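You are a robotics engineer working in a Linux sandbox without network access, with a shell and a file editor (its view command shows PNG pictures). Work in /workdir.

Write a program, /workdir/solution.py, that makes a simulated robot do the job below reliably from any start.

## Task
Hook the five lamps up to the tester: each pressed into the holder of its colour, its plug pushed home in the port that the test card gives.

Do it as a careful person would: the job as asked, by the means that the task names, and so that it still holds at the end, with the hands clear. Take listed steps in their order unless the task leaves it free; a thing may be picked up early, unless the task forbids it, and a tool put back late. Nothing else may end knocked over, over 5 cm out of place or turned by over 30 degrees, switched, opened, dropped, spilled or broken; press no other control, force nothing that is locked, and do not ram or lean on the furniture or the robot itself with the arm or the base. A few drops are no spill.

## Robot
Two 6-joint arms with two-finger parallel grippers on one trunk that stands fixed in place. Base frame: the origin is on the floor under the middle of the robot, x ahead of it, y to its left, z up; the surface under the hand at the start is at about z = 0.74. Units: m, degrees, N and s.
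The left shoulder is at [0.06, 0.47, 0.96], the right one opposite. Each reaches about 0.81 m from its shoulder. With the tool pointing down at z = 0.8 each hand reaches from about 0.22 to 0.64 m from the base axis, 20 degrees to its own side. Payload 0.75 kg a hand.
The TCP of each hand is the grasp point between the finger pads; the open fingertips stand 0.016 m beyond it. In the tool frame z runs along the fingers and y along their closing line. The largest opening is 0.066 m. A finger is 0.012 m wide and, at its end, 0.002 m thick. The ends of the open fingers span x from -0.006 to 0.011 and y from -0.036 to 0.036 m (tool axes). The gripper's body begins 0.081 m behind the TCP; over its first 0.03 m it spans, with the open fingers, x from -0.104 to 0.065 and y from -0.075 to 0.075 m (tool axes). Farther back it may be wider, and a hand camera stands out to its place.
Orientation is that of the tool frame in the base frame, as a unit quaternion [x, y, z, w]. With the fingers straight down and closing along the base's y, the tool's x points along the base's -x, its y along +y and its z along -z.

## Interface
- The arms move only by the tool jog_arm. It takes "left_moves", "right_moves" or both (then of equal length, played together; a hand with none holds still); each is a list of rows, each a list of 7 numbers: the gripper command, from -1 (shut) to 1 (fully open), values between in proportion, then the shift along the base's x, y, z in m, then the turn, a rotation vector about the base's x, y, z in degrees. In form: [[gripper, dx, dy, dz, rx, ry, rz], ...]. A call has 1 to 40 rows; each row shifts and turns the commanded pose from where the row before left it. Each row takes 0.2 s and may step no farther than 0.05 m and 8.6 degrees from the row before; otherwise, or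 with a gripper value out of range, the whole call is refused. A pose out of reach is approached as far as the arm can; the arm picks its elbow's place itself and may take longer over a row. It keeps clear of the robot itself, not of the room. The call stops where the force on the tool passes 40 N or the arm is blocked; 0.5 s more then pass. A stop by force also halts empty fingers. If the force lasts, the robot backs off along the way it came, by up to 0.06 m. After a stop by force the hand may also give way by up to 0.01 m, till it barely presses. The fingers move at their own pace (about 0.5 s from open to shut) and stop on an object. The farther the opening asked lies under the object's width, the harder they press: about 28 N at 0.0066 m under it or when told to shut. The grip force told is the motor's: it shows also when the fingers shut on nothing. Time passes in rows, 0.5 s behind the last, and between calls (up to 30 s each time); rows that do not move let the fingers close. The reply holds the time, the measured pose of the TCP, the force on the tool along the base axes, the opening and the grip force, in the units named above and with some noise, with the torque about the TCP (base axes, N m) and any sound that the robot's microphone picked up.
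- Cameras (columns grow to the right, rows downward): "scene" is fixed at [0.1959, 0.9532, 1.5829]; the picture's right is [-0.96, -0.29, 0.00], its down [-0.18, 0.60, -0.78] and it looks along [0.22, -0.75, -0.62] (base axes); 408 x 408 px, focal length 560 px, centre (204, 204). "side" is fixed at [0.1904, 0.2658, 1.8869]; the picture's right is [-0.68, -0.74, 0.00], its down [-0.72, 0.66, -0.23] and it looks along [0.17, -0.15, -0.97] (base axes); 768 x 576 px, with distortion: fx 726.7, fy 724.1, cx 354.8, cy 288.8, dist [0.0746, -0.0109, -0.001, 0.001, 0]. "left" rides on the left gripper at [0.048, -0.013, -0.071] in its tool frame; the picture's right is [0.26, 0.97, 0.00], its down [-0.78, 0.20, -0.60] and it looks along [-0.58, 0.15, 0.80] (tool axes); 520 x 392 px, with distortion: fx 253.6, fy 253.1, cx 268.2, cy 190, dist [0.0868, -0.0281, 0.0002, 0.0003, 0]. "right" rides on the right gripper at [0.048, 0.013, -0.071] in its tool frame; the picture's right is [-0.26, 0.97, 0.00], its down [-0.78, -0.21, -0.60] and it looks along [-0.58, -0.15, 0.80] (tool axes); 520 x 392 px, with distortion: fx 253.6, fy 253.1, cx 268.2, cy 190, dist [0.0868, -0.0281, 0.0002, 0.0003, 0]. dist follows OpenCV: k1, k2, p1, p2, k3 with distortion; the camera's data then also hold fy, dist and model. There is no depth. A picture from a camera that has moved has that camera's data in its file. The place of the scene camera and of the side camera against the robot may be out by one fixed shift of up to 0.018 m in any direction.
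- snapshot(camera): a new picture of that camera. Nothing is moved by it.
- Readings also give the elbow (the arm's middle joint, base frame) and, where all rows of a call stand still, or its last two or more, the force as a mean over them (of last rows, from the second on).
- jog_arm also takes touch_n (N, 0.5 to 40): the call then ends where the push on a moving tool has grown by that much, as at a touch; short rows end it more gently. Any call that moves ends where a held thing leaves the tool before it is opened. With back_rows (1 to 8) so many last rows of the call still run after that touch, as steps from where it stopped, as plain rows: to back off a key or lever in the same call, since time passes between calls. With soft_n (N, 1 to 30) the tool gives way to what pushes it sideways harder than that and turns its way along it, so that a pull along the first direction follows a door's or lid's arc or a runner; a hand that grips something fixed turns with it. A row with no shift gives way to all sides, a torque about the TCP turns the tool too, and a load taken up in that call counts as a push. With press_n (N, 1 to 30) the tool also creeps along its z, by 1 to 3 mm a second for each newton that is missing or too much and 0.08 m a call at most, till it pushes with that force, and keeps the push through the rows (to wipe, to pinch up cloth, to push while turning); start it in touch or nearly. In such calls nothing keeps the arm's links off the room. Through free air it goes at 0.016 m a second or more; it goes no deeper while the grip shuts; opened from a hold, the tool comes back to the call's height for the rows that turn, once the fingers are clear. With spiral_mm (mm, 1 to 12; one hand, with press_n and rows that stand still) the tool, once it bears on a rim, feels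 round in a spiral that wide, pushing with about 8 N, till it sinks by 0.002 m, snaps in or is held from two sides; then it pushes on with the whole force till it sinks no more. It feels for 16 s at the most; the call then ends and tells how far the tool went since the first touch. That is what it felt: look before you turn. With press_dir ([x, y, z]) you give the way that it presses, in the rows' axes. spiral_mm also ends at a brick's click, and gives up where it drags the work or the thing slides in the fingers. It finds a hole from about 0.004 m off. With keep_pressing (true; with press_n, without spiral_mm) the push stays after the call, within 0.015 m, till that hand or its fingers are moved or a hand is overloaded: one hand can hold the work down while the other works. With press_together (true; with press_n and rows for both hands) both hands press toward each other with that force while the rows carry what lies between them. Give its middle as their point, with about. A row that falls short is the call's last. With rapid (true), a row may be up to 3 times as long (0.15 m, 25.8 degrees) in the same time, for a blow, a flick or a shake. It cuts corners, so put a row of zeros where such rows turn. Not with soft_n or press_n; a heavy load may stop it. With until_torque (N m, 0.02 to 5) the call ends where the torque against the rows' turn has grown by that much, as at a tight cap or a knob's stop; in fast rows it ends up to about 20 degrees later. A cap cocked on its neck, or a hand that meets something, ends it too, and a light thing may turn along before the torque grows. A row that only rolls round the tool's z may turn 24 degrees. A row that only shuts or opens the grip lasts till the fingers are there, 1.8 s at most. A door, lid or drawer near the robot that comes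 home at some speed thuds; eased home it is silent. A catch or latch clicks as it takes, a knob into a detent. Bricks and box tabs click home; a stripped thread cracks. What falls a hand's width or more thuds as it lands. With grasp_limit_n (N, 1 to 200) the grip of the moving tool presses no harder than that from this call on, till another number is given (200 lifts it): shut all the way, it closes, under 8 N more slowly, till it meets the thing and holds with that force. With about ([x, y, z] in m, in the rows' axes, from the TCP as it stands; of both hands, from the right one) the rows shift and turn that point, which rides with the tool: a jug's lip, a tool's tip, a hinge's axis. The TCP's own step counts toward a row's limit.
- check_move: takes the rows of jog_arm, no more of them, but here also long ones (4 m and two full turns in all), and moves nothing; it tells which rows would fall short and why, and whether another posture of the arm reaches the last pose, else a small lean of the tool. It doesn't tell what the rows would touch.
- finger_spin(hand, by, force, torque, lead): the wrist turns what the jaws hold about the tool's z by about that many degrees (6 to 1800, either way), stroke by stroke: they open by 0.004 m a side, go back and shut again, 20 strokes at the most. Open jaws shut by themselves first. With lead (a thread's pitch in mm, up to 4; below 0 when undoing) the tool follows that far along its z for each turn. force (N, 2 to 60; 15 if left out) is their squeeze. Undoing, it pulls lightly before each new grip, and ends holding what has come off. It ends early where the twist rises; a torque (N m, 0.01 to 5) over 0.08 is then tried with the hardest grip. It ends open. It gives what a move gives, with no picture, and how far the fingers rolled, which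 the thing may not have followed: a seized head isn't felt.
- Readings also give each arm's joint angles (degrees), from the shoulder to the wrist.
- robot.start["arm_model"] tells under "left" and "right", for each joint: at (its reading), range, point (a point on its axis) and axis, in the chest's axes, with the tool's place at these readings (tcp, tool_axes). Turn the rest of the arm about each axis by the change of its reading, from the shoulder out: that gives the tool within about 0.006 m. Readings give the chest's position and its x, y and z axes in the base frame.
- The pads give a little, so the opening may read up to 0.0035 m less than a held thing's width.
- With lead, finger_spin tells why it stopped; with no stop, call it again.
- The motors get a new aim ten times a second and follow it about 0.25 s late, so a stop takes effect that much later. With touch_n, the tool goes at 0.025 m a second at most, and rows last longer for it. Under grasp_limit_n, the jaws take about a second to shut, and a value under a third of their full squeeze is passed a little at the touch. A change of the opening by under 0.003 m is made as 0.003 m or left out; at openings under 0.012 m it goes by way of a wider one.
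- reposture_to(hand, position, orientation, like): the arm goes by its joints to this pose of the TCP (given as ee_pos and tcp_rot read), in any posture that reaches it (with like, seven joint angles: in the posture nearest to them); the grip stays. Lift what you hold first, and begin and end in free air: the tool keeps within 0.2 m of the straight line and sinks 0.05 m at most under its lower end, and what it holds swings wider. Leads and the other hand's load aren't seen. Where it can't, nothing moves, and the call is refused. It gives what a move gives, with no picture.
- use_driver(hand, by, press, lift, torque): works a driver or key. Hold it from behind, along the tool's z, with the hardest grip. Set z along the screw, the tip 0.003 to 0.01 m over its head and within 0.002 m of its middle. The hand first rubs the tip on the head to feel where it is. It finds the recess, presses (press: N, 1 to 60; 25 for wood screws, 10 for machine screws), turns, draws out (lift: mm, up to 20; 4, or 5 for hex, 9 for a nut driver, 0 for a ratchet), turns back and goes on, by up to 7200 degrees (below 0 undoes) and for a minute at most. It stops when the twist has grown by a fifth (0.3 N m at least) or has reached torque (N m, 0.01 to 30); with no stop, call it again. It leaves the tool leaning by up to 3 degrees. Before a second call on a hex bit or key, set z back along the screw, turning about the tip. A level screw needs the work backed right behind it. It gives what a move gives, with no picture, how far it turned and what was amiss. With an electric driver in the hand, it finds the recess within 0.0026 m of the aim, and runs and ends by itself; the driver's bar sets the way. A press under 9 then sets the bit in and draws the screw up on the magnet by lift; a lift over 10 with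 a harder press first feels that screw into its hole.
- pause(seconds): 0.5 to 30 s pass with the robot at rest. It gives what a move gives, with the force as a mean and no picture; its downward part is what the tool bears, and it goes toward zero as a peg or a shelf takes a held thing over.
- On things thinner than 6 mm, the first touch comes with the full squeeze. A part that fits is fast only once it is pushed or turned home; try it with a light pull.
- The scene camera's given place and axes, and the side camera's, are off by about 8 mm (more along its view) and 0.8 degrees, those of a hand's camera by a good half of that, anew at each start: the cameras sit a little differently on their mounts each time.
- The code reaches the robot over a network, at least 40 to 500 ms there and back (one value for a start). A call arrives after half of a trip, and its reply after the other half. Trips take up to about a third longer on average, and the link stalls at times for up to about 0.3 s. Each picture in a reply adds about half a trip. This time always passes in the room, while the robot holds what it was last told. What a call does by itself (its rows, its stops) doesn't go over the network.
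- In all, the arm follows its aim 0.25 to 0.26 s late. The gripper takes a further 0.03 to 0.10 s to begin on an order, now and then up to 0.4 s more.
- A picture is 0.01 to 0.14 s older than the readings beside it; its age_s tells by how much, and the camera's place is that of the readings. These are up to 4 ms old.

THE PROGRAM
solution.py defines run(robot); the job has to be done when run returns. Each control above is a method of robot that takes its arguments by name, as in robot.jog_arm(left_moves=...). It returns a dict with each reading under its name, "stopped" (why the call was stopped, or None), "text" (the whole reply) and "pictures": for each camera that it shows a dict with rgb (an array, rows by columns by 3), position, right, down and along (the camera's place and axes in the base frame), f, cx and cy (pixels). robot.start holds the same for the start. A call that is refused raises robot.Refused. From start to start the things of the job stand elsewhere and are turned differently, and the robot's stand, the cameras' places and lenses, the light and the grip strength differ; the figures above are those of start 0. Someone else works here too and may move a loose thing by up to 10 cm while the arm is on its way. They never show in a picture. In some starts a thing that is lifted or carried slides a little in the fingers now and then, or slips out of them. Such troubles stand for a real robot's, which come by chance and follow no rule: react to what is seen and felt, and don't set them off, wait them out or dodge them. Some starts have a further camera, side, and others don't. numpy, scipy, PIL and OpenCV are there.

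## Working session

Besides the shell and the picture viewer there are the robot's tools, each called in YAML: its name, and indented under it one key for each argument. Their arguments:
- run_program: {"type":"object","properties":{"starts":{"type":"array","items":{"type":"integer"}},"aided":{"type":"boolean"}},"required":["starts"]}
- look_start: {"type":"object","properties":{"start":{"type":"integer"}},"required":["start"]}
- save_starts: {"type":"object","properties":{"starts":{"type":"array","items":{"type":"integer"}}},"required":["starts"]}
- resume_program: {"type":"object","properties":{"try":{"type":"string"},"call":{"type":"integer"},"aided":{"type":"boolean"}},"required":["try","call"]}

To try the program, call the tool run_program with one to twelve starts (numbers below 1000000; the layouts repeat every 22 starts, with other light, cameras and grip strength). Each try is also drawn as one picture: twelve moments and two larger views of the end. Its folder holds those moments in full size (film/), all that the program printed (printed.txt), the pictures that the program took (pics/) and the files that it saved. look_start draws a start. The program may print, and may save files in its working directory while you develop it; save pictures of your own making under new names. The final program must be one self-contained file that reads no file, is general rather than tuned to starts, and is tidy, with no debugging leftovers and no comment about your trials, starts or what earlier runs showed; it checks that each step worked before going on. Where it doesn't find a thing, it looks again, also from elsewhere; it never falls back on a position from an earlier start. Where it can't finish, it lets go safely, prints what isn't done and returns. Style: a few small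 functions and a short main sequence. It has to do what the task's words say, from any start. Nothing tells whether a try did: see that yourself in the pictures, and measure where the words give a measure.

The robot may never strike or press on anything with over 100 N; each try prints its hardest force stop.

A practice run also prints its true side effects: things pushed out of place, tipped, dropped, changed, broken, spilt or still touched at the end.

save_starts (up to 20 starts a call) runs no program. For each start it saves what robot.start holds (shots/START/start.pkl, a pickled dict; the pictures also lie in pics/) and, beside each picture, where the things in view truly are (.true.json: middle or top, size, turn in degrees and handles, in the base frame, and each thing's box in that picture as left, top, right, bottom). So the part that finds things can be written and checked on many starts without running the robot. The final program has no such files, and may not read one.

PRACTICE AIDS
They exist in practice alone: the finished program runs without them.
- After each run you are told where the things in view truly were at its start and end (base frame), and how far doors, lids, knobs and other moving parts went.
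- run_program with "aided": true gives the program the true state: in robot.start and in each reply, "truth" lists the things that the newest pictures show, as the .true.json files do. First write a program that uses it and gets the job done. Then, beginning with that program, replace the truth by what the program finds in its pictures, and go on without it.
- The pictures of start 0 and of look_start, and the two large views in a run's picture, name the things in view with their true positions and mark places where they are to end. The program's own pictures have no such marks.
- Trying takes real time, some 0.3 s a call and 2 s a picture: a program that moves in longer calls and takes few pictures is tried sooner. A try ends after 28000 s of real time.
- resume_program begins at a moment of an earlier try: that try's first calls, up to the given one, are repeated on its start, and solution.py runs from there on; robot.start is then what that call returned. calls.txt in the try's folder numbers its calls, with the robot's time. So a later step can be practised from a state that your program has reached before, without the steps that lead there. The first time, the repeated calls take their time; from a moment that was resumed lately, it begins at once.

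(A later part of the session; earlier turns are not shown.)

```bash
cd /workdir; cat w/p1_see.py
```

```text
"""Hooks five lamps up to the tester: each lamp into the holder of its colour, then its plug into the port on the card.

Everything is found with the hand cameras and measured anew by the hand that works on it, because the arms'
readings are only good locally. Poses are 4 x 4 matrices in the base frame. A lamp's or plug's own frame has
its origin where the pin leaves the body, and the pin points along x; a socket's frame is that of the thing at home in it.
"""
import contextlib
import itertools

import cv2
import numpy as np
from scipy.optimize import linear_sum_assignment
from scipy.spatial.transform import Rotation

X, Y, Z = np.eye(3)
inv, norm = np.linalg.inv, np.linalg.norm

TABLE, RACK_TOP, TESTER_TOP, CLEAR = 0.74, 0.762, 0.795, 0.91
PITCH, LEAD, TRAIL, DROP = 0.048, 0.35, 0.29, 0.32
PAINT = {'orange': np.array([245, 150, 35.]), 'red': np.array([200, 40, 40.]), 'white': np.array([225, 232, 235.]),
         'blue': np.array([40, 90, 215.]), 'green': np.array([40, 160, 70.])}
PALEST = {'orange': 0.58, 'red': 0.4, 'blue': 0.48, 'green': 0.3}
CASE, DARK, ANY = np.array([85, 98, 118.]), -np.ones(3), np.zeros(3)
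FINGER_HULLS = [np.array(corners) / 1000 for corners in (
    [[9.5, -1, 17], [-3, -1, 17], [9.5, 3, 17], [-25, 6.5, -52], [17, 25, -32], [3.5, 9.5, -68]],
    [[x, y, z] for x, z in ((20, -61.5), (26.5, -50.5), (23.5, -42.5), (16, -38)) for y in (16, 29)],
    [[22, 5.8, -30], [18, 30.5, -38], [14, 34, -107], [22, 9.8, -79], [-55, 7.5, -65]])]


# ---------------------------------------------------------------- geometry

def pose(p=(0, 0, 0), R=np.eye(3)):
    M = np.eye(4)
    M[:3, :3], M[:3, 3] = R, p
    return M


def turn(axes, *degrees):
    return pose(R=Rotation.from_euler(axes, np.squeeze(degrees), degrees=True).as_matrix())


def nudge(x):
    return pose(x[:3], Rotation.from_rotvec(x[3:]).as_matrix())


def gap(A, B):
    """The shift and the rotation vector (base axes) that lead from pose A to pose B."""
    return np.r_[B[:3, 3] - A[:3, 3], Rotation.from_matrix(B[:3, :3] @ A[:3, :3].T).as_rotvec()]


def apart(A, B):
    return norm(A[:3, 3] - B[:3, 3])


def place(M, points):
    return np.asarray(points) @ M[:3, :3].T + M[:3, 3]


def unit(v):
    return v / np.maximum(norm(v, axis=-1, keepdims=True), 1e-12)


def heading(v):
    return np.degrees(np.arctan2(v[1], v[0]))


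def grid(*axes):
    return np.stack(np.meshgrid(*axes, indexing='ij'), -1)


def ramp(value, zero, one):
    return np.clip((value - zero) / (one - zero), 0, 1)


def leaning(yaw, tilt):
    """A tool that points down, with its tip tilted towards the heading yaw and its camera behind."""
    return turn('ZY', yaw, 180 - tilt)


def back(distance):
    return pose(-distance * Z)


def pointing(p, axis):
    """The pose at p whose x lies along the axis and whose y is level."""
    side = unit(np.cross(Z if abs(axis[2]) < 0.7 else X, axis))
    return pose(p, np.c_[axis, side, np.cross(axis, side)])


# ---------------------------------------------------------------- pictures

def sample(image, uv):
    flat = np.ascontiguousarray(uv, np.float32).reshape(-1, 2)
    rows = np.resize(flat, (len(flat) // 1000 + 1, 1000, 2))
    values = cv2.remap(image, rows, None, cv2.INTER_LINEAR, borderMode=cv2.BORDER_REPLICATE)
    return values.reshape(-1, *image.shape[2:])[:len(flat)].reshape(uv.shape[:-1] + image.shape[2:])


def tint(colour):
    return ANY if colour == 'white' else PAINT[colour] - PAINT[colour].mean()


def likeness(rgb, colour):
    """How much colours look like a paint or like the tester's 'case', from 0 to 1."""
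    grey = rgb.mean(-1)
    hue = rgb - grey[..., None]
    richness = norm(hue, axis=-1) / (grey + 5)
    if colour == 'case':
        return ramp((rgb[..., 2] - rgb[..., 0]) / (grey + 5), -0.03, 0.07) * ramp(richness, 0.55, 0.4) * ramp(grey, 160, 135) * ramp(grey, 40, 60)
    if colour == 'white':
        return ramp(richness, 0.25, 0.15) * ramp(grey, 110, 150)
    return ramp(unit(hue) @ unit(tint(colour)), 0.9, 0.96) * ramp(richness - PALEST[colour], 0, 0.2)


def camera_of(picture):
    return pose(picture['position'], Rotation.from_matrix(np.c_[picture['right'], picture['down'], picture['along']]).as_matrix())


class View:
    """A hand camera's picture, with the camera's pose and the part of it that the fingers leave free."""

    def __init__(self, picture, camera):
        self.rgb = cv2.GaussianBlur(picture['rgb'].astype(np.float32), (0, 0), 0.7)
        self.camera, self.eye = camera, camera[:3, 3]
        self.f = np.array([picture['f'], picture.get('fy', picture['f'])])
        self.centre = np.array([picture['cx'], picture['cy']])
        self.dist = np.array(picture.get('dist', np.zeros(5)), float)
        self.free = np.ones(self.rgb.shape[:2], np.float32)
        self.free[:3] = self.free[-3:] = self.free[:, :3] = self.free[:, -3:] = 0

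    def project(self, points):
        P = place(inv(self.camera), points)
        xy = P[..., :2] / np.maximum(P[..., 2:], 0.005)
        r2 = np.minimum((xy ** 2).sum(-1, keepdims=True), 2.5)
        k1, k2, p1, p2 = self.dist[:4]
        return (xy * (1 + k1 * r2 + k2 * r2 ** 2 + 2 * (xy @ [[p2], [p1]])) + r2 * [p2, p1]) * self.f + self.centre

    def hide(self, corners):
        cv2.fillConvexPoly(self.free, cv2.convexHull(self.project(corners).round().astype(np.int32)), 0)

    def expose(self):
        self.rgb *= np.clip(190 / np.percentile(self.rgb.mean(2)[self.free > 0], 88), 0.6, 1.6)

    def shows(self, colour):
        """The likeness of each pixel to a colour; hidden ones get a low value."""
        return np.where(self.free > 0, likeness(self.rgb, colour), 0.2).astype(np.float32)

    def marks(self):
        """How much each pixel stands out from its surroundings; hidden ones get a middling value."""
        return np.where(self.free > 0, ramp(norm(self.rgb - cv2.blur(self.rgb, (31, 31)), axis=2), 15, 50), 0.4).astype(np.float32)

    def at(self, image, points):
        return sample(image, self.project(points))


# ---------------------------------------------------------------- fitting outlines

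def edge(points, outward, contrast):
    """Outline samples: place, direction, outward direction, and the colour inside less that outside."""
    n = len(points) - 1
    return np.c_[(points[1:] + points[:-1]) / 2, unit(np.diff(points, axis=0)), np.broadcast_to(outward, (n, 3)), np.tile(unit(contrast), (n, 1))]


def line(a, b, outward, n, contrast):
    return edge(np.linspace(a, b, n + 1), outward, contrast)


def arc(centre, radius, a, b, n, contrast, span=180, outward=None):
    t = np.radians(np.linspace(-span, span, n + 1))
    d = np.outer(np.cos(t), a) + np.outer(np.sin(t), b)
    return edge(centre + radius / np.cos((t[1] - t[0]) / 2) * d, d[1:] + d[:-1] if outward is None else outward, contrast)


def outline(view, model, M):
    """The samples of a model at pose M, with their pixels, their normals and whether they are in sight."""
    E = model(place(inv(M), view.eye))
    uv, along, out = (view.project(place(M, E[:, :3] + d)) for d in (0, 1e-4 * E[:, 3:6], 1e-4 * E[:, 6:9]))
    n = unit((along - uv)[:, ::-1] * [1, -1])
    n *= np.where((n * (out - uv)).sum(1) < 0, -1, 1)[:, None]
    return E, uv, n, sample(view.free, uv) > 0.9


def strength(step, contrast):
    """How well a step in colour suits an edge's contrast; a contrast of zero is suited by any step."""
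    return np.where(contrast.any(-1), (step * contrast).sum(-1), norm(3 * step - 2 * step.mean(-1, keepdims=True), axis=-1))


def search(view, model, guess, sigma):
    """The rough pose, as a nudge of the guess, at which the model's outline shows the most contrast."""
    rng = np.random.default_rng(0)
    x, spread = np.zeros(6), np.diag(sigma ** 2)
    shade = np.log(view.rgb + 15) * 60
    size = norm(sigma[:3]) * view.f[0] / max(apart(view.camera, guess), 0.05)
    for reach in np.geomspace(np.clip(size / 2, 3, 12), 2, 5):
        E, _, n, _ = outline(view, model, guess @ nudge(x))
        xs = rng.multivariate_normal(x, spread, 800)
        uv = view.project(place(guess, E[:, :3] @ Rotation.from_rotvec(xs[:, 3:]).as_matrix().transpose(0, 2, 1) + xs[:, None, :3]))
        score = sum(np.clip(strength(sample(shade, uv - k * n) - sample(shade, uv + k * n), E[:, 9:]), -20, 60) for k in (reach, reach / 3))
        best = xs[np.argsort(-(score * sample(view.free, uv)).sum(1))[:40]]
        x, spread = best[:15].mean(0), 1.5 * np.cov(best.T)
    return x


def nearest_edges(view, uv, n, contrast, reach):
    """How far along its normal each sample's edge lies in the picture (pixels), and how steep it is."""
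    s = np.arange(-reach - 1, reach + 1.01, 0.5)
    profile = sample(view.rgb, uv[:, None] + s[:, None] * n[:, None])
    slope = strength(profile[:, :-2] - profile[:, 2:], contrast[:, None]) * np.maximum(130 / (profile.mean((1, 2)) + 20), 1)[:, None]
    a, b, c = slope[:, :-2], slope[:, 1:-1], slope[:, 2:]
    merit = np.where((b >= a) & (b > c), np.minimum(b, 40) * np.exp(-0.5 * (s[2:-2] / reach) ** 2), 0)
    k, i = np.arange(len(uv)), merit.argmax(1)
    a, b, c = a[k, i], b[k, i], c[k, i]
    return s[2:-2][i] + 0.25 * (a - c) / np.minimum(a - 2 * b + c, -1e-6), b * (merit.max(1) > 0)


def refine(view, model, guess, sigma, x):
    """Draws the outline to the nearest edges. Gives the nudge and how many samples found theirs, of how many in sight."""
    for reach in (5, 3, 2, 2):
        E, uv, n, seen = outline(view, model, guess @ nudge(x))
        offset, slope = nearest_edges(view, uv, n, E[:, 9:], reach)
        found = uv + offset[:, None] * n
        trust = np.minimum(slope / 25, 1) * (seen & (slope > 5))

        def miss(x):
            return ((view.project(place(guess @ nudge(x), E[:, :3])) - found) * n).sum(1)

        J = (np.stack([miss(x + d) for d in 1e-5 * np.eye(6)], 1) - miss(x)[:, None]) / 1e-5
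        for _ in range(3):
            r = miss(x)
            w = 2 * trust / (1 + (3.5 * r / reach) ** 2)
            x = x - np.linalg.solve(J.T @ (J * w[:, None]) + np.diag(sigma ** -2), J.T @ (w * r) + x / sigma ** 2)
    return x, int(((trust > 0) & (abs(miss(x)) < 1.2)).sum()), int(seen.sum())


def fit(view, model, guess, sigma, least=0.5):
    """Lays a model's outline on the picture's edges; sigma is the doubt about the guess (mm and degrees, in its own axes).
    Gives the pose, or None if less than the least share of the outline finds an edge, and that share."""
    sigma = np.r_[np.divide(sigma[:3], 1000), np.radians(sigma[3:])]

    def best(*starts):
        return max((refine(view, model, guess, sigma, x) for x in starts), key=lambda result: result[1] - norm(result[0] / sigma) ** 2)
    x = best(np.zeros(6), search(view, model, guess, sigma))[0]
    nearer = 0.07 * np.r_[place(inv(guess), view.eye) - x[:3], 0, 0, 0]
    x, hits, seen = best(x, x + nearer, x - nearer)
    return guess @ nudge(x) if hits >= max(least * seen, 20) else None, hits / (seen + 5)


def finger_model(opening, origin):
    parts = []
    for s in (-1, 1):
        a, b = np.array([[0.0085, s * (opening / 2 + 0.0006), 0.016], [-0.0016, s * (opening / 2 + 0.0003), 0.0152]]) - origin
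        parts += [line(a, b, [0, -s, 1], 8, DARK), line(a, a + [0.0059, s * 0.0136, -0.03], X, 25, DARK),
                  line(b, b + [-0.018, s * 0.005, -0.05], [-1, -s, 0], 25, DARK)]
    return lambda eye: np.vstack(parts)


# ---------------------------------------------------------------- the tester

def holder(k):
    """The k-th holder from the left in the tester's frame: the middle of its top, x to its back and y to the left."""
    return pose([0, (2 - k) * PITCH, 0.0016]) @ turn('Y', 90)


def port(k):
    return pose([-0.0565, (2 - k) * PITCH, -0.0288])


def lettering(middle, up, left, right, n):
    """The outline of a block of light print: its two sides and, with n samples each, its top and bottom."""
    sides = [line(middle + y * Y - 0.8 * up, middle + y * Y + 0.8 * up, s * Y, 5, -DARK) for y, s in ((left, 1), (right, -1))]
    return sides + [line(middle + left * Y + s * up, middle + right * Y + s * up, s * up, n, -DARK) for s in (-1, 1)]


def tester_model(colours, in_the_way):
    """The tester's outline, less what is hidden behind some balls (middle and radius, in the tester's frame)."""
    top = [line([-0.056, -0.125, -0.0542], [-0.056, 0.125, -0.0542], [-1, 0, -1], 60, DARK),
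           line([0.0544, -0.125, -0.001], [0.0544, 0.125, -0.001], [1, 0, 1], 30, DARK)]
    front = []
    for k, colour in enumerate(colours):
        middle, narrow = (2 - k) * PITCH * Y, 0.0012 * (k == 0)
        top += [arc(middle, 0.01805, X, Y, 28, PAINT[colour] - CASE), arc(middle + 0.0004 * Z, 0.00425, X, Y, 8, DARK)]
        top += lettering(middle - 0.0423 * X, 0.009 * X, 0.005 - 2.2 * narrow, 1.2 * narrow - 0.0045, 2)
        front += [arc(place(port(k), 0.0011 * X), radius, Y, Z, 12, shade) for radius, shade in ((0.00296, DARK), (0.00416, -DARK))]
        for word in ((0.0171 - narrow, -0.006 - narrow, 6), (-0.0108 - narrow, narrow / 2 - 0.0163, 1)):
            front += lettering(middle + [-0.0554, 0, -0.0096], 0.0058 * Z, *word)

    def model(eye):
        ends = [line([-0.05, s * 0.1292, -0.001], [0.05, s * 0.1292, -0.001], s * Y, 12, DARK) for s in (-1, 1) if s * eye[1] < 0.12]
        ends += [line([-0.054, s * 0.129, -0.005], [-0.054, s * 0.129, -0.046], s * Y, 12, DARK) for s in (-1, 1) if s * eye[1] < 0.12 and eye[0] < -0.08]
        E = np.vstack(top + ends + (front if eye[0] < -0.1 and eye[2] < 0.15 else []))
        for middle, radius in in_the_way:
            E = E[norm(np.cross(unit(E[:, :3] - eye), middle - eye), axis=1) > radius]
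        return E
    return model


def disc_points(k):
    return arc(holder(k)[:3, 3], 0.013, X, Y, 6, ANY)[:, :3]


def spot_tester(view, colours=None):
    """The pose at which five discs in a row show on the case, and their colours; None if there is none."""
    paints = {colour: view.shows(colour) for colour in PAINT}
    discs = [paints[colour] for colour in colours] if colours else [np.max(list(paints.values()), 0)] * 5
    case, between = view.shows('case'), grid([-0.017, 0.017], PITCH * np.arange(-2.5, 3), [0]).reshape(-1, 3)
    spots = grid(np.arange(0.28, 0.72, 0.004), np.arange(-0.36, 0.36, 0.004), TESTER_TOP + np.array([-0.01, 0, 0.01])).reshape(-1, 1, 3)
    spots = spots[view.at(cv2.blur(case, (25, 25)), spots)[:, 0] > 0.15]
    best, M = 0.25, None
    for yaw in range(-45, 46, 3) if len(spots) else ():
        R = turn('Z', yaw)
        rings = np.array([view.at(discs[k], spots + place(R, disc_points(k))).mean(1) for k in range(5)])
        score = np.sqrt(rings.mean(0) * rings.min(0)) * view.at(case, spots + place(R, between)).mean(1)
        if score.max() > best:
            best, M = score.max(), pose(spots[score.argmax(), 0]) @ R
    if M is None or colours:
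        return M, colours
    match = np.array([[view.at(paints[colour], place(M, disc_points(k))).mean() for colour in PAINT] for k in range(5)])
    rows, order = linear_sum_assignment(-match)
    return (M, [list(PAINT)[i] for i in order]) if match[rows, order].min() > 0.45 else (None, None)


# ---------------------------------------------------------------- lamps and plugs

class Thing:
    """A lamp or a plug. PAINTED, BLACK and their surroundings are points with z towards the camera."""

    def __init__(self, colour):
        self.colour, self.name = colour, f'{colour} {type(self).__name__.lower()}'
        self.pose = self.seat = self.home = None
        self.handled = self.snapped = self.done = False
        self.failures = []

    def at_home(self):
        """Whether its pin is in the right socket, however deep."""
        return self.seat is not None and apart(self.seat, self.home) < 0.001

    def balls(self):
        """Its body as a row of balls (middle and radius) in the tester's frame, if it sits in a socket."""
        return [] if self.seat is None else [(place(self.seat, x * X), 0.6 * self.WIDTH) for x in np.arange(-0.003, -0.028, -0.008)]

    def box(self, M):
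        """The room that it takes up at pose M, with a plug's stiff end of lead: the pose of the middle and the half sizes."""
        return M @ pose(-self.LENGTH / 2 * X), np.array([self.LENGTH, self.WIDTH, self.WIDTH]) / 2

    def looks(self, view, spots, axis, paint):
        """How well the picture suits this thing with its painted part at each of the spots."""
        towards = view.eye - spots
        up = unit(towards - np.outer(towards @ axis, axis))
        frames = np.stack([np.broadcast_to(axis, up.shape), np.cross(up, axis), up], 1)

        def values(image, points):
            return view.at(image, spots[:, None] + (points - self.MIDDLE).reshape(-1, 3) @ frames)
        painted, beside = values(view.rgb, self.PAINTED).mean(1, keepdims=True), values(view.rgb, self.BY_PAINTED)
        distinct = ramp(norm(beside - painted, axis=2), 10, 30) * ramp(beside.max(2), 40, 70)
        dark = ramp(values(view.rgb, self.BLACK).mean((1, 2)) / (values(view.rgb, self.BY_BLACK).mean((1, 2)) + 1), 0.85, 0.3)
        alike = values(paint, self.PAINTED).mean(1) - 0.8 * (self.colour != 'white') * values(paint, self.BY_PAINTED).mean(1)
        return np.maximum(alike, 0) ** 2 * distinct.mean(1) ** 2 * dark * values(view.free, self.BLACK).min(1)

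    def candidates(self, view, allowed):
        """The likeliest poses of this thing in the picture, with their scores, best first."""
        paint, grey, found = view.shows(self.colour), view.rgb.mean(2), []
        black = ((grey < 0.6 * cv2.blur(grey, (31, 31))) * view.free).astype(np.float32)
        for level, axes in self.RESTS:
            spots = grid(np.arange(0.15, 0.75, 0.002), np.arange(-0.58, 0.58, 0.002), [level])[:, :, 0]
            by_black = cv2.dilate(view.at(black, spots), np.ones((23, 23))) > 0.5
            spots = spots[by_black & (view.at(cv2.blur(paint, (3, 3)), spots) > 0.7)]
            spots = spots[allowed(spots, level)]
            if len(spots):
                scores = np.array([self.looks(view, spots, axis, paint) for axis in axes])
                for _ in range(3):
                    a, i = np.unravel_index(scores.argmax(), scores.shape)
                    found.append((scores[a, i], pointing(spots[i], axes[a]) @ pose(-self.MIDDLE)))
                    scores[:, norm(spots - spots[i], axis=1) < 0.02] = 0
        return sorted((item for item in found if item[0] > 0.2), key=lambda item: -item[0])

    def locate(self, view, guess, sigma):
        return fit(view, self.model, guess, sigma)

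    def measure(self, view, guess, sigma):
        """This thing's pose near the guess, or None if its outline or its colour doesn't show there, and how sure that is (about 1 is sure)."""
        M, share = self.locate(view, guess, sigma)
        if M is not None:
            skin = self.MIDDLE + 0.4 * self.WIDTH * unit(place(inv(M), view.eye) * [0, 1, 1]) + np.outer([-0.006, -0.002, 0.002], X)
            if likeness(view.at(view.rgb, place(M, skin)) * 1.3, self.colour).max() > 0.3:
                return M, share + 0.4 * self.looks(view, place(M, [self.MIDDLE]), M[:3, 0], view.shows(self.colour))[0]
        return None, 0

    def grip(self, angle, lying):
        """The tool's pose in this thing's frame, with the pads on its axis, or as much higher as the table demands."""
        G = pose(self.STATION * X) @ leaning(0, angle) @ pose([-0.0025, 0, -0.01])
        up = np.sign(np.cos(np.radians(angle)))
        lowest = (up * place(G, [[0.011, 0, 0.018], [-0.006, 0, 0.018]])[:, 2]).min()
        return pose(lying * up * max(0.002 - self.WIDTH / 2 - lowest, 0) * Z) @ G


LEVEL_AXES = [turn('Z', yaw)[:3, 0] for yaw in range(0, 360, 12)]


class Lamp(Thing):
    WIDTH, LENGTH, PIN, ENTERED, STATION, BEST_AIM = 0.021, 0.038, 0.0137, 0.0045, -0.017, [0, -0.7]
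    ANGLES = {110: 0.15, 115: 0, 120: 0, 125: 0.03, 130: 0.08, 135: 0.15, 140: 0.25, 145: 0.4, 150: 0.6, 165: 50, 180: 50, 195: 50}
    MIDDLE = -0.029 * X
    PAINTED = grid([-0.033, -0.028], [-0.004, 0, 0.004], [0.005])
    BY_PAINTED = np.r_[grid([-0.034, -0.027], [-0.016, 0.016], [0]).reshape(-1, 3), [[-0.047, 0, 0]]]
    BLACK = grid([-0.015, -0.009, -0.004], [-0.006, 0, 0.006], [0.009])
    BY_BLACK = grid([-0.015, -0.006], [-0.016, 0.016], [0])
    RESTS = [(RACK_TOP + 0.029, [-Z]), (TESTER_TOP + 0.029, [-Z]), (TABLE + 0.0105, LEVEL_AXES), (TESTER_TOP + 0.0105, LEVEL_AXES)]

    def model(self, eye):
        body, dome, neck, crown = 0.0102, 0.00955, -0.02255 * X, -0.02755 * X
        a, glass = unit(eye * [0, 1, 1]), tint(self.colour) if norm(eye) > 0.15 else ANY    # from near by, the dome mirrors the gripper
        b, half = np.cross(a, X), np.arccos(min(body / norm(eye[1:]), 1))
        parts = [arc(0 * X, body, a, b, 20, DARK, np.degrees(half), a + X), arc(neck, dome, a, b, 20, PAINT[self.colour], np.degrees(half), a + X)]
        for s in (-1, 1):
            d = a * np.cos(half) + s * b * np.sin(half)
            parts += [line(body * d, body * d + neck, d, 12, DARK), line(dome * d + neck, dome * d + crown, d, 4, glass)]
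        if eye[0] > 0.02:
            parts += [line(0.002 * X + 0.003 * d, 0.012 * X + 0.003 * d, d, 8, ANY) for d in (b, -b)]
            parts[0] = arc(0 * X, body, -a, b, 20, DARK, 180 - np.degrees(half))
        e = eye - crown
        k = min(dome / norm(e), 0.9)
        return np.vstack(parts + [arc(crown + k * k * e, dome * np.sqrt(1 - k * k), np.cross(unit(e), b), b, 24, glass, 85)])


class Plug(Thing):
    WIDTH, LENGTH, PIN, ENTERED, STATION, BEST_AIM = 0.012, 0.05, 0.009, 0.0022, -0.017, [0, 0.3]
    ANGLES = {20: 0.2, 25: 0.03, 30: 0, 35: 0.2, 40: 0.6, 10: 50, 0: 50, -15: 50, 170: 50, 180: 50, 195: 50, 210: 50}
    MIDDLE = -0.013 * X
    PAINTED = grid([-0.021, -0.016, -0.01, -0.005], [-0.003, 0.003], [0.004])
    BY_PAINTED = np.r_[grid([-0.02, -0.013, -0.006], [-0.013, 0.013], [0]).reshape(-1, 3), [[0.015, 0, 0], [0.019, 0, 0]]]
    BLACK = np.r_[grid([-0.031, -0.034], [-0.0015, 0.0015], [0.001]).reshape(-1, 3), [[-0.039, 0, 0], [-0.043, 0, 0]]]
    BY_BLACK = grid([-0.04, -0.033], [-0.009, 0.009], [0])
    RESTS = [(TABLE + 0.006, LEVEL_AXES), (TESTER_TOP + 0.006, LEVEL_AXES)]

    def locate(self, view, guess, sigma):
        """A loose plug may lie on an edge or stand on its nose, which shows only from near by. Its roll is left out, as the fingers undo it."""
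        M, share = super().locate(view, guess, sigma)
        if self.seat is not None:
            return M, share
        pitch = -np.degrees(np.arcsin(guess[2, 0]))
        for pitch, roll in itertools.product((pitch, 30 * (pitch < 15)), (0, 45)) if apart(view.camera, guess) < 0.25 else ():
            if share < 0.82:
                attitude = pose(place(guess, self.MIDDLE)) @ turn('ZYX', heading(guess[:3, 0]), pitch, roll) @ pose(-self.MIDDLE)
                M, share = max((M, share), super().locate(view, attitude, [4, 4, 5, 8, 6, 8]), key=lambda item: item[1] + 0.03 * (item[0] is M))
        return M if M is None else pointing(M[:3, 3], M[:3, 0]), share

    def model(self, eye):
        half, rounding, pin = np.array([0.0114, 0.0044, 0.0044]), 0.0015, 0.00225
        eye, parts = eye - self.MIDDLE, []
        for d, corner in itertools.product(np.eye(3), itertools.product((-1, 1), repeat=3)):
            if d @ corner > 0 and (1 - d) @ (eye * corner > half) == 1:
                middle = (1 - d) * corner * half
                out = unit(np.cross(d, eye - middle))
                middle += rounding * out * np.sign(out @ middle)
                parts.append(line(middle - half * d, middle + half * d, middle, 16 if d[0] else 7, tint(self.colour)))
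        up = unit(eye * [0, 1, 1])
        side = np.cross(X, up)
        for d in (side, -side):
            parts += [line(-0.013 * X + 0.0039 * d, -0.023 * X + 0.0025 * d, d, 10, DARK), line(0.013 * X + pin * d, 0.0205 * X + pin * d, d, 6, ANY)]
        parts.append(arc(0.0205 * X, pin, np.cross(unit(eye - 0.0205 * X), side), side, 6, ANY, 80))
        if eye[0] < -0.013:
            parts.append(arc(-0.013 * X, 0.0039, up, side, 10, -PAINT[self.colour], 80, up + X))
        E = np.vstack(parts)
        spans = np.sort((np.array([-half, half])[:, None] - eye) / (E[:, :3] - eye + 1e-12), axis=0)
        E[:, :3] += self.MIDDLE
        return E[spans[0].max(1) > np.minimum(spans[1].min(1), 1)]
```

```bash
cd /workdir; cat w/p2_card.py w/p3_arm.py
```

```text
# ---------------------------------------------------------------- the card

DIGITS = """
..####  .####.  .####.  ...##.  ######
######  ##..##  ##..##  ..###.  ##....
######  ##..##  ##..##  ..###.  ##....
...###  ....##  ....##  .####.  #####.
...###  ...###  ..###.  .#.##.  ##..##
...###  ..###.  ....##  ##.##.  ....##
...###  .###..  ##..##  ######  ##..##
...###  ###...  ##..##  ######  ##..##
...###  ######  .####.  ...##.  .####.
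"""


def card_face(view, tester, yaw):
    """The picture as if taken square on to a card that leans behind the tester, a pixel to the millimetre, and where it is not hidden."""
    M = pose([tester[0, 3] + 0.135, tester[1, 3], TABLE]) @ turn('ZY', yaw, 30)
    uv = view.project(place(M, grid([0], np.arange(0.4, -0.4, -0.001), np.arange(0.4, -0.08, -0.001))[0].swapaxes(0, 1)))
    return sample(view.rgb, uv), sample(view.free, uv) > 0.9


def blobs(mask):
    _, labels, stats, middles = cv2.connectedComponentsWithStats(mask.astype(np.uint8))
    return [(*stats[i], middles[i], labels[y:y + h, x:x + w] == i) for i, (x, y, w, h, area) in enumerate(stats) if i and area > 40]


def column_error(points, rows):
    """How far points are from standing in these rows of an evenly spaced column, as a share of the spacing."""
    slope, start = np.polyfit(rows, points, 1)
    return norm(points - start - np.outer(rows, slope), axis=1).max() / norm(slope) if 30 < slope[1] < 90 and abs(slope[0]) < 0.6 * slope[1] else 1


def read_dots(face, seen):
    """The colours of the rows from the top down, or None. The white dot is told by the place that the others leave for it."""
    paper, dots = (likeness(face * 1.3, 'white') > 0.5) | ~seen, []
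    for colour in PALEST:
        rounds = [(middle, colour) for x, y, w, h, area, middle, _ in blobs((likeness(face, colour) > 0.5) & seen)
                  if 15 < min(w, h) and max(w, h) < 65 and area > 0.65 * w * h and paper[[y, y, y + h - 1, y + h - 1], [x, x + w - 1] * 2].sum() > 2]
        dots += rounds[:1]
    if len(dots) < 4:
        return None
    dots.sort(key=lambda dot: dot[0][1])
    points, colours = np.array([dot[0] for dot in dots]), [dot[1] for dot in dots]
    for white in range(5):
        rows = np.delete(np.arange(5), white)
        x, y = np.polyval(np.polyfit(rows, points, 1), white).round().astype(int)
        patch = np.s_[max(y - 8, 0):y + 9, max(x - 8, 0):x + 9]
        if column_error(points, rows) < 0.15 and paper[patch].mean() > 0.9:
            return colours[:white] + ['white'] + colours[white:] if seen[patch].any() else None


def read_digits(face, seen):
    """How sure the reading is, and the port numbers from the top down: the last glyph of each row, matched with the digits."""
    grey = face.mean(2)
    ink = (grey < 0.55 * cv2.blur(cv2.dilate(grey, np.ones((31, 31))), (15, 15))) | ~seen
    shapes = np.array([[[c == '#' for c in word] for word in row.split()] for row in DIGITS.strip().split('\n')], np.float32).swapaxes(0, 1)
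    shapes = unit((shapes - shapes.mean((1, 2), keepdims=True)).reshape(5, -1))
    glyphs = []
    for x, y, w, h, _, middle, mask in blobs(ink):
        band = ink[y + h // 4:y + h - h // 4]
        if 15 < h < 55 and 0.2 * h < w < 0.9 * h and x > h and band[:, x - h:x].mean() > 0.1 and not band[:, x + w:x + w + h // 3].any():
            small = cv2.resize(mask.astype(np.float32), (6, 9), interpolation=cv2.INTER_AREA).ravel()
            glyphs.append((np.array([x + w, y + h / 2]), shapes @ unit(small - small.mean())))
    best = (0, None)
    for five in itertools.combinations(sorted(sorted(glyphs, key=lambda g: -g[1].max())[:12], key=lambda g: g[0][1]), 5):
        if column_error(np.array([g[0] for g in five]), np.arange(5)) < 0.2:
            match = np.array([g[1] for g in five])
            rows, digits = linear_sum_assignment(-match)
            best = max(best, (match[rows, digits].min(), list(digits)), key=lambda item: item[0])
    return best


# ---------------------------------------------------------------- the arms

class Setback(Exception):
    """A step that did not go as planned."""


def split(step, stride=0.03):
    n = int(max(norm(step[:3]) / stride, np.degrees(norm(step[3:])) / 8.4)) + 1
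    return [step / n] * n


class Arm:
    JOINTS = [0, 1, 3, 4, 5, 6]
    LOW, HIGH = np.array([[-170, -95, 20, -150, 12, -165], [170, 62, 168, 150, 120, 165]])
    PLAY = np.radians([0.9, 2.2, 1.1])                  # how far friction lets a big joint's aim go to and fro without moving it
    GIVE = np.radians([0.5, 0.32, 0.38, 3, 0.65, 3])    # how far each joint gives for one N m

    def __init__(self, robot, side):
        self.robot, self.side = robot, side
        model, chest = robot.start['arm_model'][side], np.array(robot.start['chest position'])
        self.zero = np.radians(model['at'])[self.JOINTS]
        self.points, self.axes = np.array(model['point'])[self.JOINTS] + chest, unit(np.array(model['axis'])[self.JOINTS])
        self.tool = pose(model['tcp'] + chest, Rotation.from_matrix(np.transpose(model['tool_axes'])).as_matrix())
        self.shoulder = self.points[1]
        self.grip, self.held, self.snapped, self.push, self.other = 1.0, None, False, 0 * X, None
        self.note(robot.start)
        self.mount = inv(self.pose) @ camera_of(robot.start['pictures'][side])
        self.true_mount = None
        self.rest = pose([0.3, 1.1 * self.shoulder[1], 1.0]) @ leaning(0, 0)

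    def note(self, reply):
        def get(name):
            return np.array(reply[f'{self.side}_{name}'])
        self.pose = pose(get('ee_pos'), Rotation.from_quat(get('tcp_rot')).as_matrix())
        self.joints, self.opening = np.radians(get('joint angles'))[self.JOINTS], float(get('opening'))
        self.force, self.elbow = get('ft_force'), get('elbow')
        self.snapped |= 'snap' in str(reply.get('heard'))

    def forward(self, q):
        """The tool's pose at these joint angles, and how it moves with each of them."""
        M, axes, points = np.eye(4), [], []
        for axis, point, R in zip(self.axes, self.points, Rotation.from_rotvec(self.axes * (q - self.zero)[:, None]).as_matrix()):
            axes.append(M[:3, :3] @ axis)
            points.append(place(M, point))
            M = M @ pose(point - R @ point, R)
        M = M @ self.tool
        return M, np.r_[np.cross(axes, M[:3, 3] - np.array(points)).T, np.transpose(axes)]

    def jacobian(self):
        return self.forward(self.joints)[1]

    def solve(self, tools):
        """The joint angles for each of some tool poses, with the elbow up and the wrist bent down."""
        elbow, wrist = self.points[2], self.points[4]
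        a, b = norm(elbow - self.shoulder), norm(wrist - elbow)

        def angles(d):
            r = np.clip(norm(d, axis=1), abs(a - b) + 0.001, a + b - 1e-9)
            return np.c_[np.arctan2(d[:, 1], d[:, 0]) * np.sign(self.axes[0, 2]),
                         -np.arcsin(unit(d)[:, 2]) - np.arccos((a * a + r * r - b * b) / (2 * a * r)), -np.arccos((a * a + b * b - r * r) / (2 * a * b))]
        turns = angles((tools @ inv(self.tool) @ np.r_[wrist, 1])[:, :3] - self.shoulder) - angles(wrist[None] - self.shoulder)
        R = Rotation.from_rotvec(turns[:, :1] * self.axes[0]) * Rotation.from_rotvec(turns[:, 1:] @ self.axes[1:3])
        straight, J = self.forward(np.r_[self.zero[:3], 0, 0, 0])
        F = np.c_[J[3:, 3:5], np.cross(J[3:, 3], J[3:, 4])]
        return np.c_[self.zero[:3] + turns, Rotation.from_matrix(F.T @ R.inv().as_matrix() @ tools[:, :3, :3] @ straight[:3, :3].T @ F).as_euler('XYX')]

    def strain(self, tools):
        """A cost for each tool pose that grows towards the joints' limits and the singular postures; 1 at the edge of what works."""
        q = np.degrees(self.solve(tools))
        beyond = np.minimum(np.maximum(self.LOW - q, q - self.HIGH), 40)
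        return (np.exp(beyond / 10) + (np.maximum(beyond, 0) / 4) ** 2).sum(1)

    def stiffness(self, way):
        """How much the force reading grows as the aim shifts this way while the joints stick (N/m)."""
        J = self.jacobian()
        return norm(np.linalg.solve(J.T, np.linalg.solve(J, np.r_[way, 0, 0, 0]) / self.GIVE)[:3])

    def jog(self, steps):
        """Moves the aim by these steps: shifts, or shifts and turns."""
        rows = [[self.grip, *map(float, np.r_[step[:3], np.degrees(step[3:]), np.zeros(6 - len(step))])] for step in steps]
        for first in range(0, len(rows), 40):
            reply = self.robot.jog_arm(**{self.side + '_moves': rows[first:first + 40]})
            self.note(reply)
            self.other.note(reply)
            if reply['stopped']:
                self.push = self.other.push = 0 * X
                raise Setback(f'the {self.side} arm was stopped')

    def go(self, target, within=0.01):
        for _ in range(3):
            step = gap(self.pose, target)
            if norm(step[:3]) > within or np.degrees(norm(step[3:])) > 4:
                self.jog(split(step))

    def run_up(self, way, straight):
        """Shifts that take up the play of each big joint in the sense in which it turns along the way, and then go straight along it."""
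        turns = inv(self.jacobian())[:3, :3]
        rate = turns @ way
        sweep = np.linalg.solve(turns, np.sign(rate) * np.maximum(self.PLAY - straight * abs(rate), 0.004 * abs(rate)))
        return [share * sweep for share in (0.5, 0.3, 0.2)] + split(straight * way, 0.005)

    def step(self, step, run_up):
        """Makes a step by way of a run-up. After the same run-up the joints' friction leaves the tool the same way off its aim."""
        self.jog(split(step - np.r_[sum(run_up), np.zeros(len(step) - 3)]) + [0 * X] + run_up)

    def land(self, target, run_up, within):
        """Goes to a pose with some precision, or to just above what is in the way. Small turns are left out, because the arm makes them in jumps."""
        for attempt in range(4):
            step, height = gap(self.pose, target), self.pose[2, 3]
            turned = np.degrees(norm(step[3:])) > 1.5
            if turned or norm(step[:3]) > within:
                self.step(step if turned else step[:3], run_up)
                if attempt and step[2] < -0.0015 and abs(self.pose[2, 3] - height) < 0.0004:
                    self.step((0.001 - 2 * step[2]) * Z, run_up)
                    break
        return apart(self.pose, target)

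    def travel(self, target, within=0.015):
        """Goes to a pose above the things, turning as even joint motion would, which keeps the wrist from flipping."""
        up, over = (pose(max(CLEAR - M[2, 3], 0) * Z) @ M for M in (self.pose, target))
        start, end = self.solve(np.array([up, over]))
        way, swing = over[:3, 3] - up[:3, 3], np.degrees(abs(end - start))
        shares = np.linspace(0, 1, int(max(norm(way) / 0.03, swing.sum() / 14, swing.max() / 8)) + 2)[1:-1]
        path = [self.pose, up, *(pose(up[:3, 3] + t * way, self.forward(start + t * (end - start))[0][:3, :3]) for t in shares), over, target]
        self.jog([row for step in map(gap, path, path[1:]) if step.any() for row in split(step)])
        self.go(target, within)

    def bear(self, push, shift=0 * X, then=()):
        """Pushes straight with this force, by aiming as far beyond the tool as the joints give under it."""
        tool, J = self.forward(self.joints)
        old, new = (gap(tool, self.forward(self.joints + self.GIVE * (force @ J[:3]))[0]) for force in (self.push, push))
        self.push = push
        self.jog([*split(new - old + np.r_[shift, 0, 0, 0], 0.006), *then])

    def boxes(self):
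        """The room that the hand and the forearm take up, as boxes."""
        wrist = place(self.pose, -0.2 * Z)
        forearm = pointing((wrist + self.elbow) / 2, unit(wrist - self.elbow)), [norm(wrist - self.elbow) / 2, 0.045, 0.045]
        return [(self.pose @ pose([0, 0, -0.03]), [0.02, 0.035, 0.045]), (self.pose @ pose([-0.02, 0, -0.11]), [0.09, 0.078, 0.035]),
                (self.pose @ back(0.18), [0.045, 0.045, 0.07]), forearm]

    def set_opening(self, opening):
        grip = float(np.clip(opening / 0.033 - 1, -1, 1))
        if grip != self.grip:
            self.grip = grip
            self.jog([np.zeros(6)])

    def look(self):
        picture = self.robot.snapshot(camera=self.side)['pictures'][self.side]
        self.pose = camera_of(picture) @ inv(self.mount)
        if self.true_mount is None:
            self.calibrate(View(picture, camera_of(picture)))
        view = View(picture, self.pose @ (self.mount if self.true_mount is None else self.true_mount))
        for side, hull in itertools.product((-1, 1), FINGER_HULLS):
            view.hide(place(self.pose, (hull + [0, self.opening / 2, 0]) * [1, side, 1]))
        view.expose()
        return view

    def calibrate(self, view):
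        """Finds where the camera truly sits on the gripper, from where the fingers show."""
        pivot = pose(self.mount[:3, 3])
        fingers, _ = fit(view, finger_model(self.opening, pivot[:3, 3]), self.pose @ pivot, [5, 5, 5, 0.25, 0.25, 0.25], 0.7)
        if fingers is not None:
            self.true_mount = pivot @ inv(fingers) @ view.camera
```

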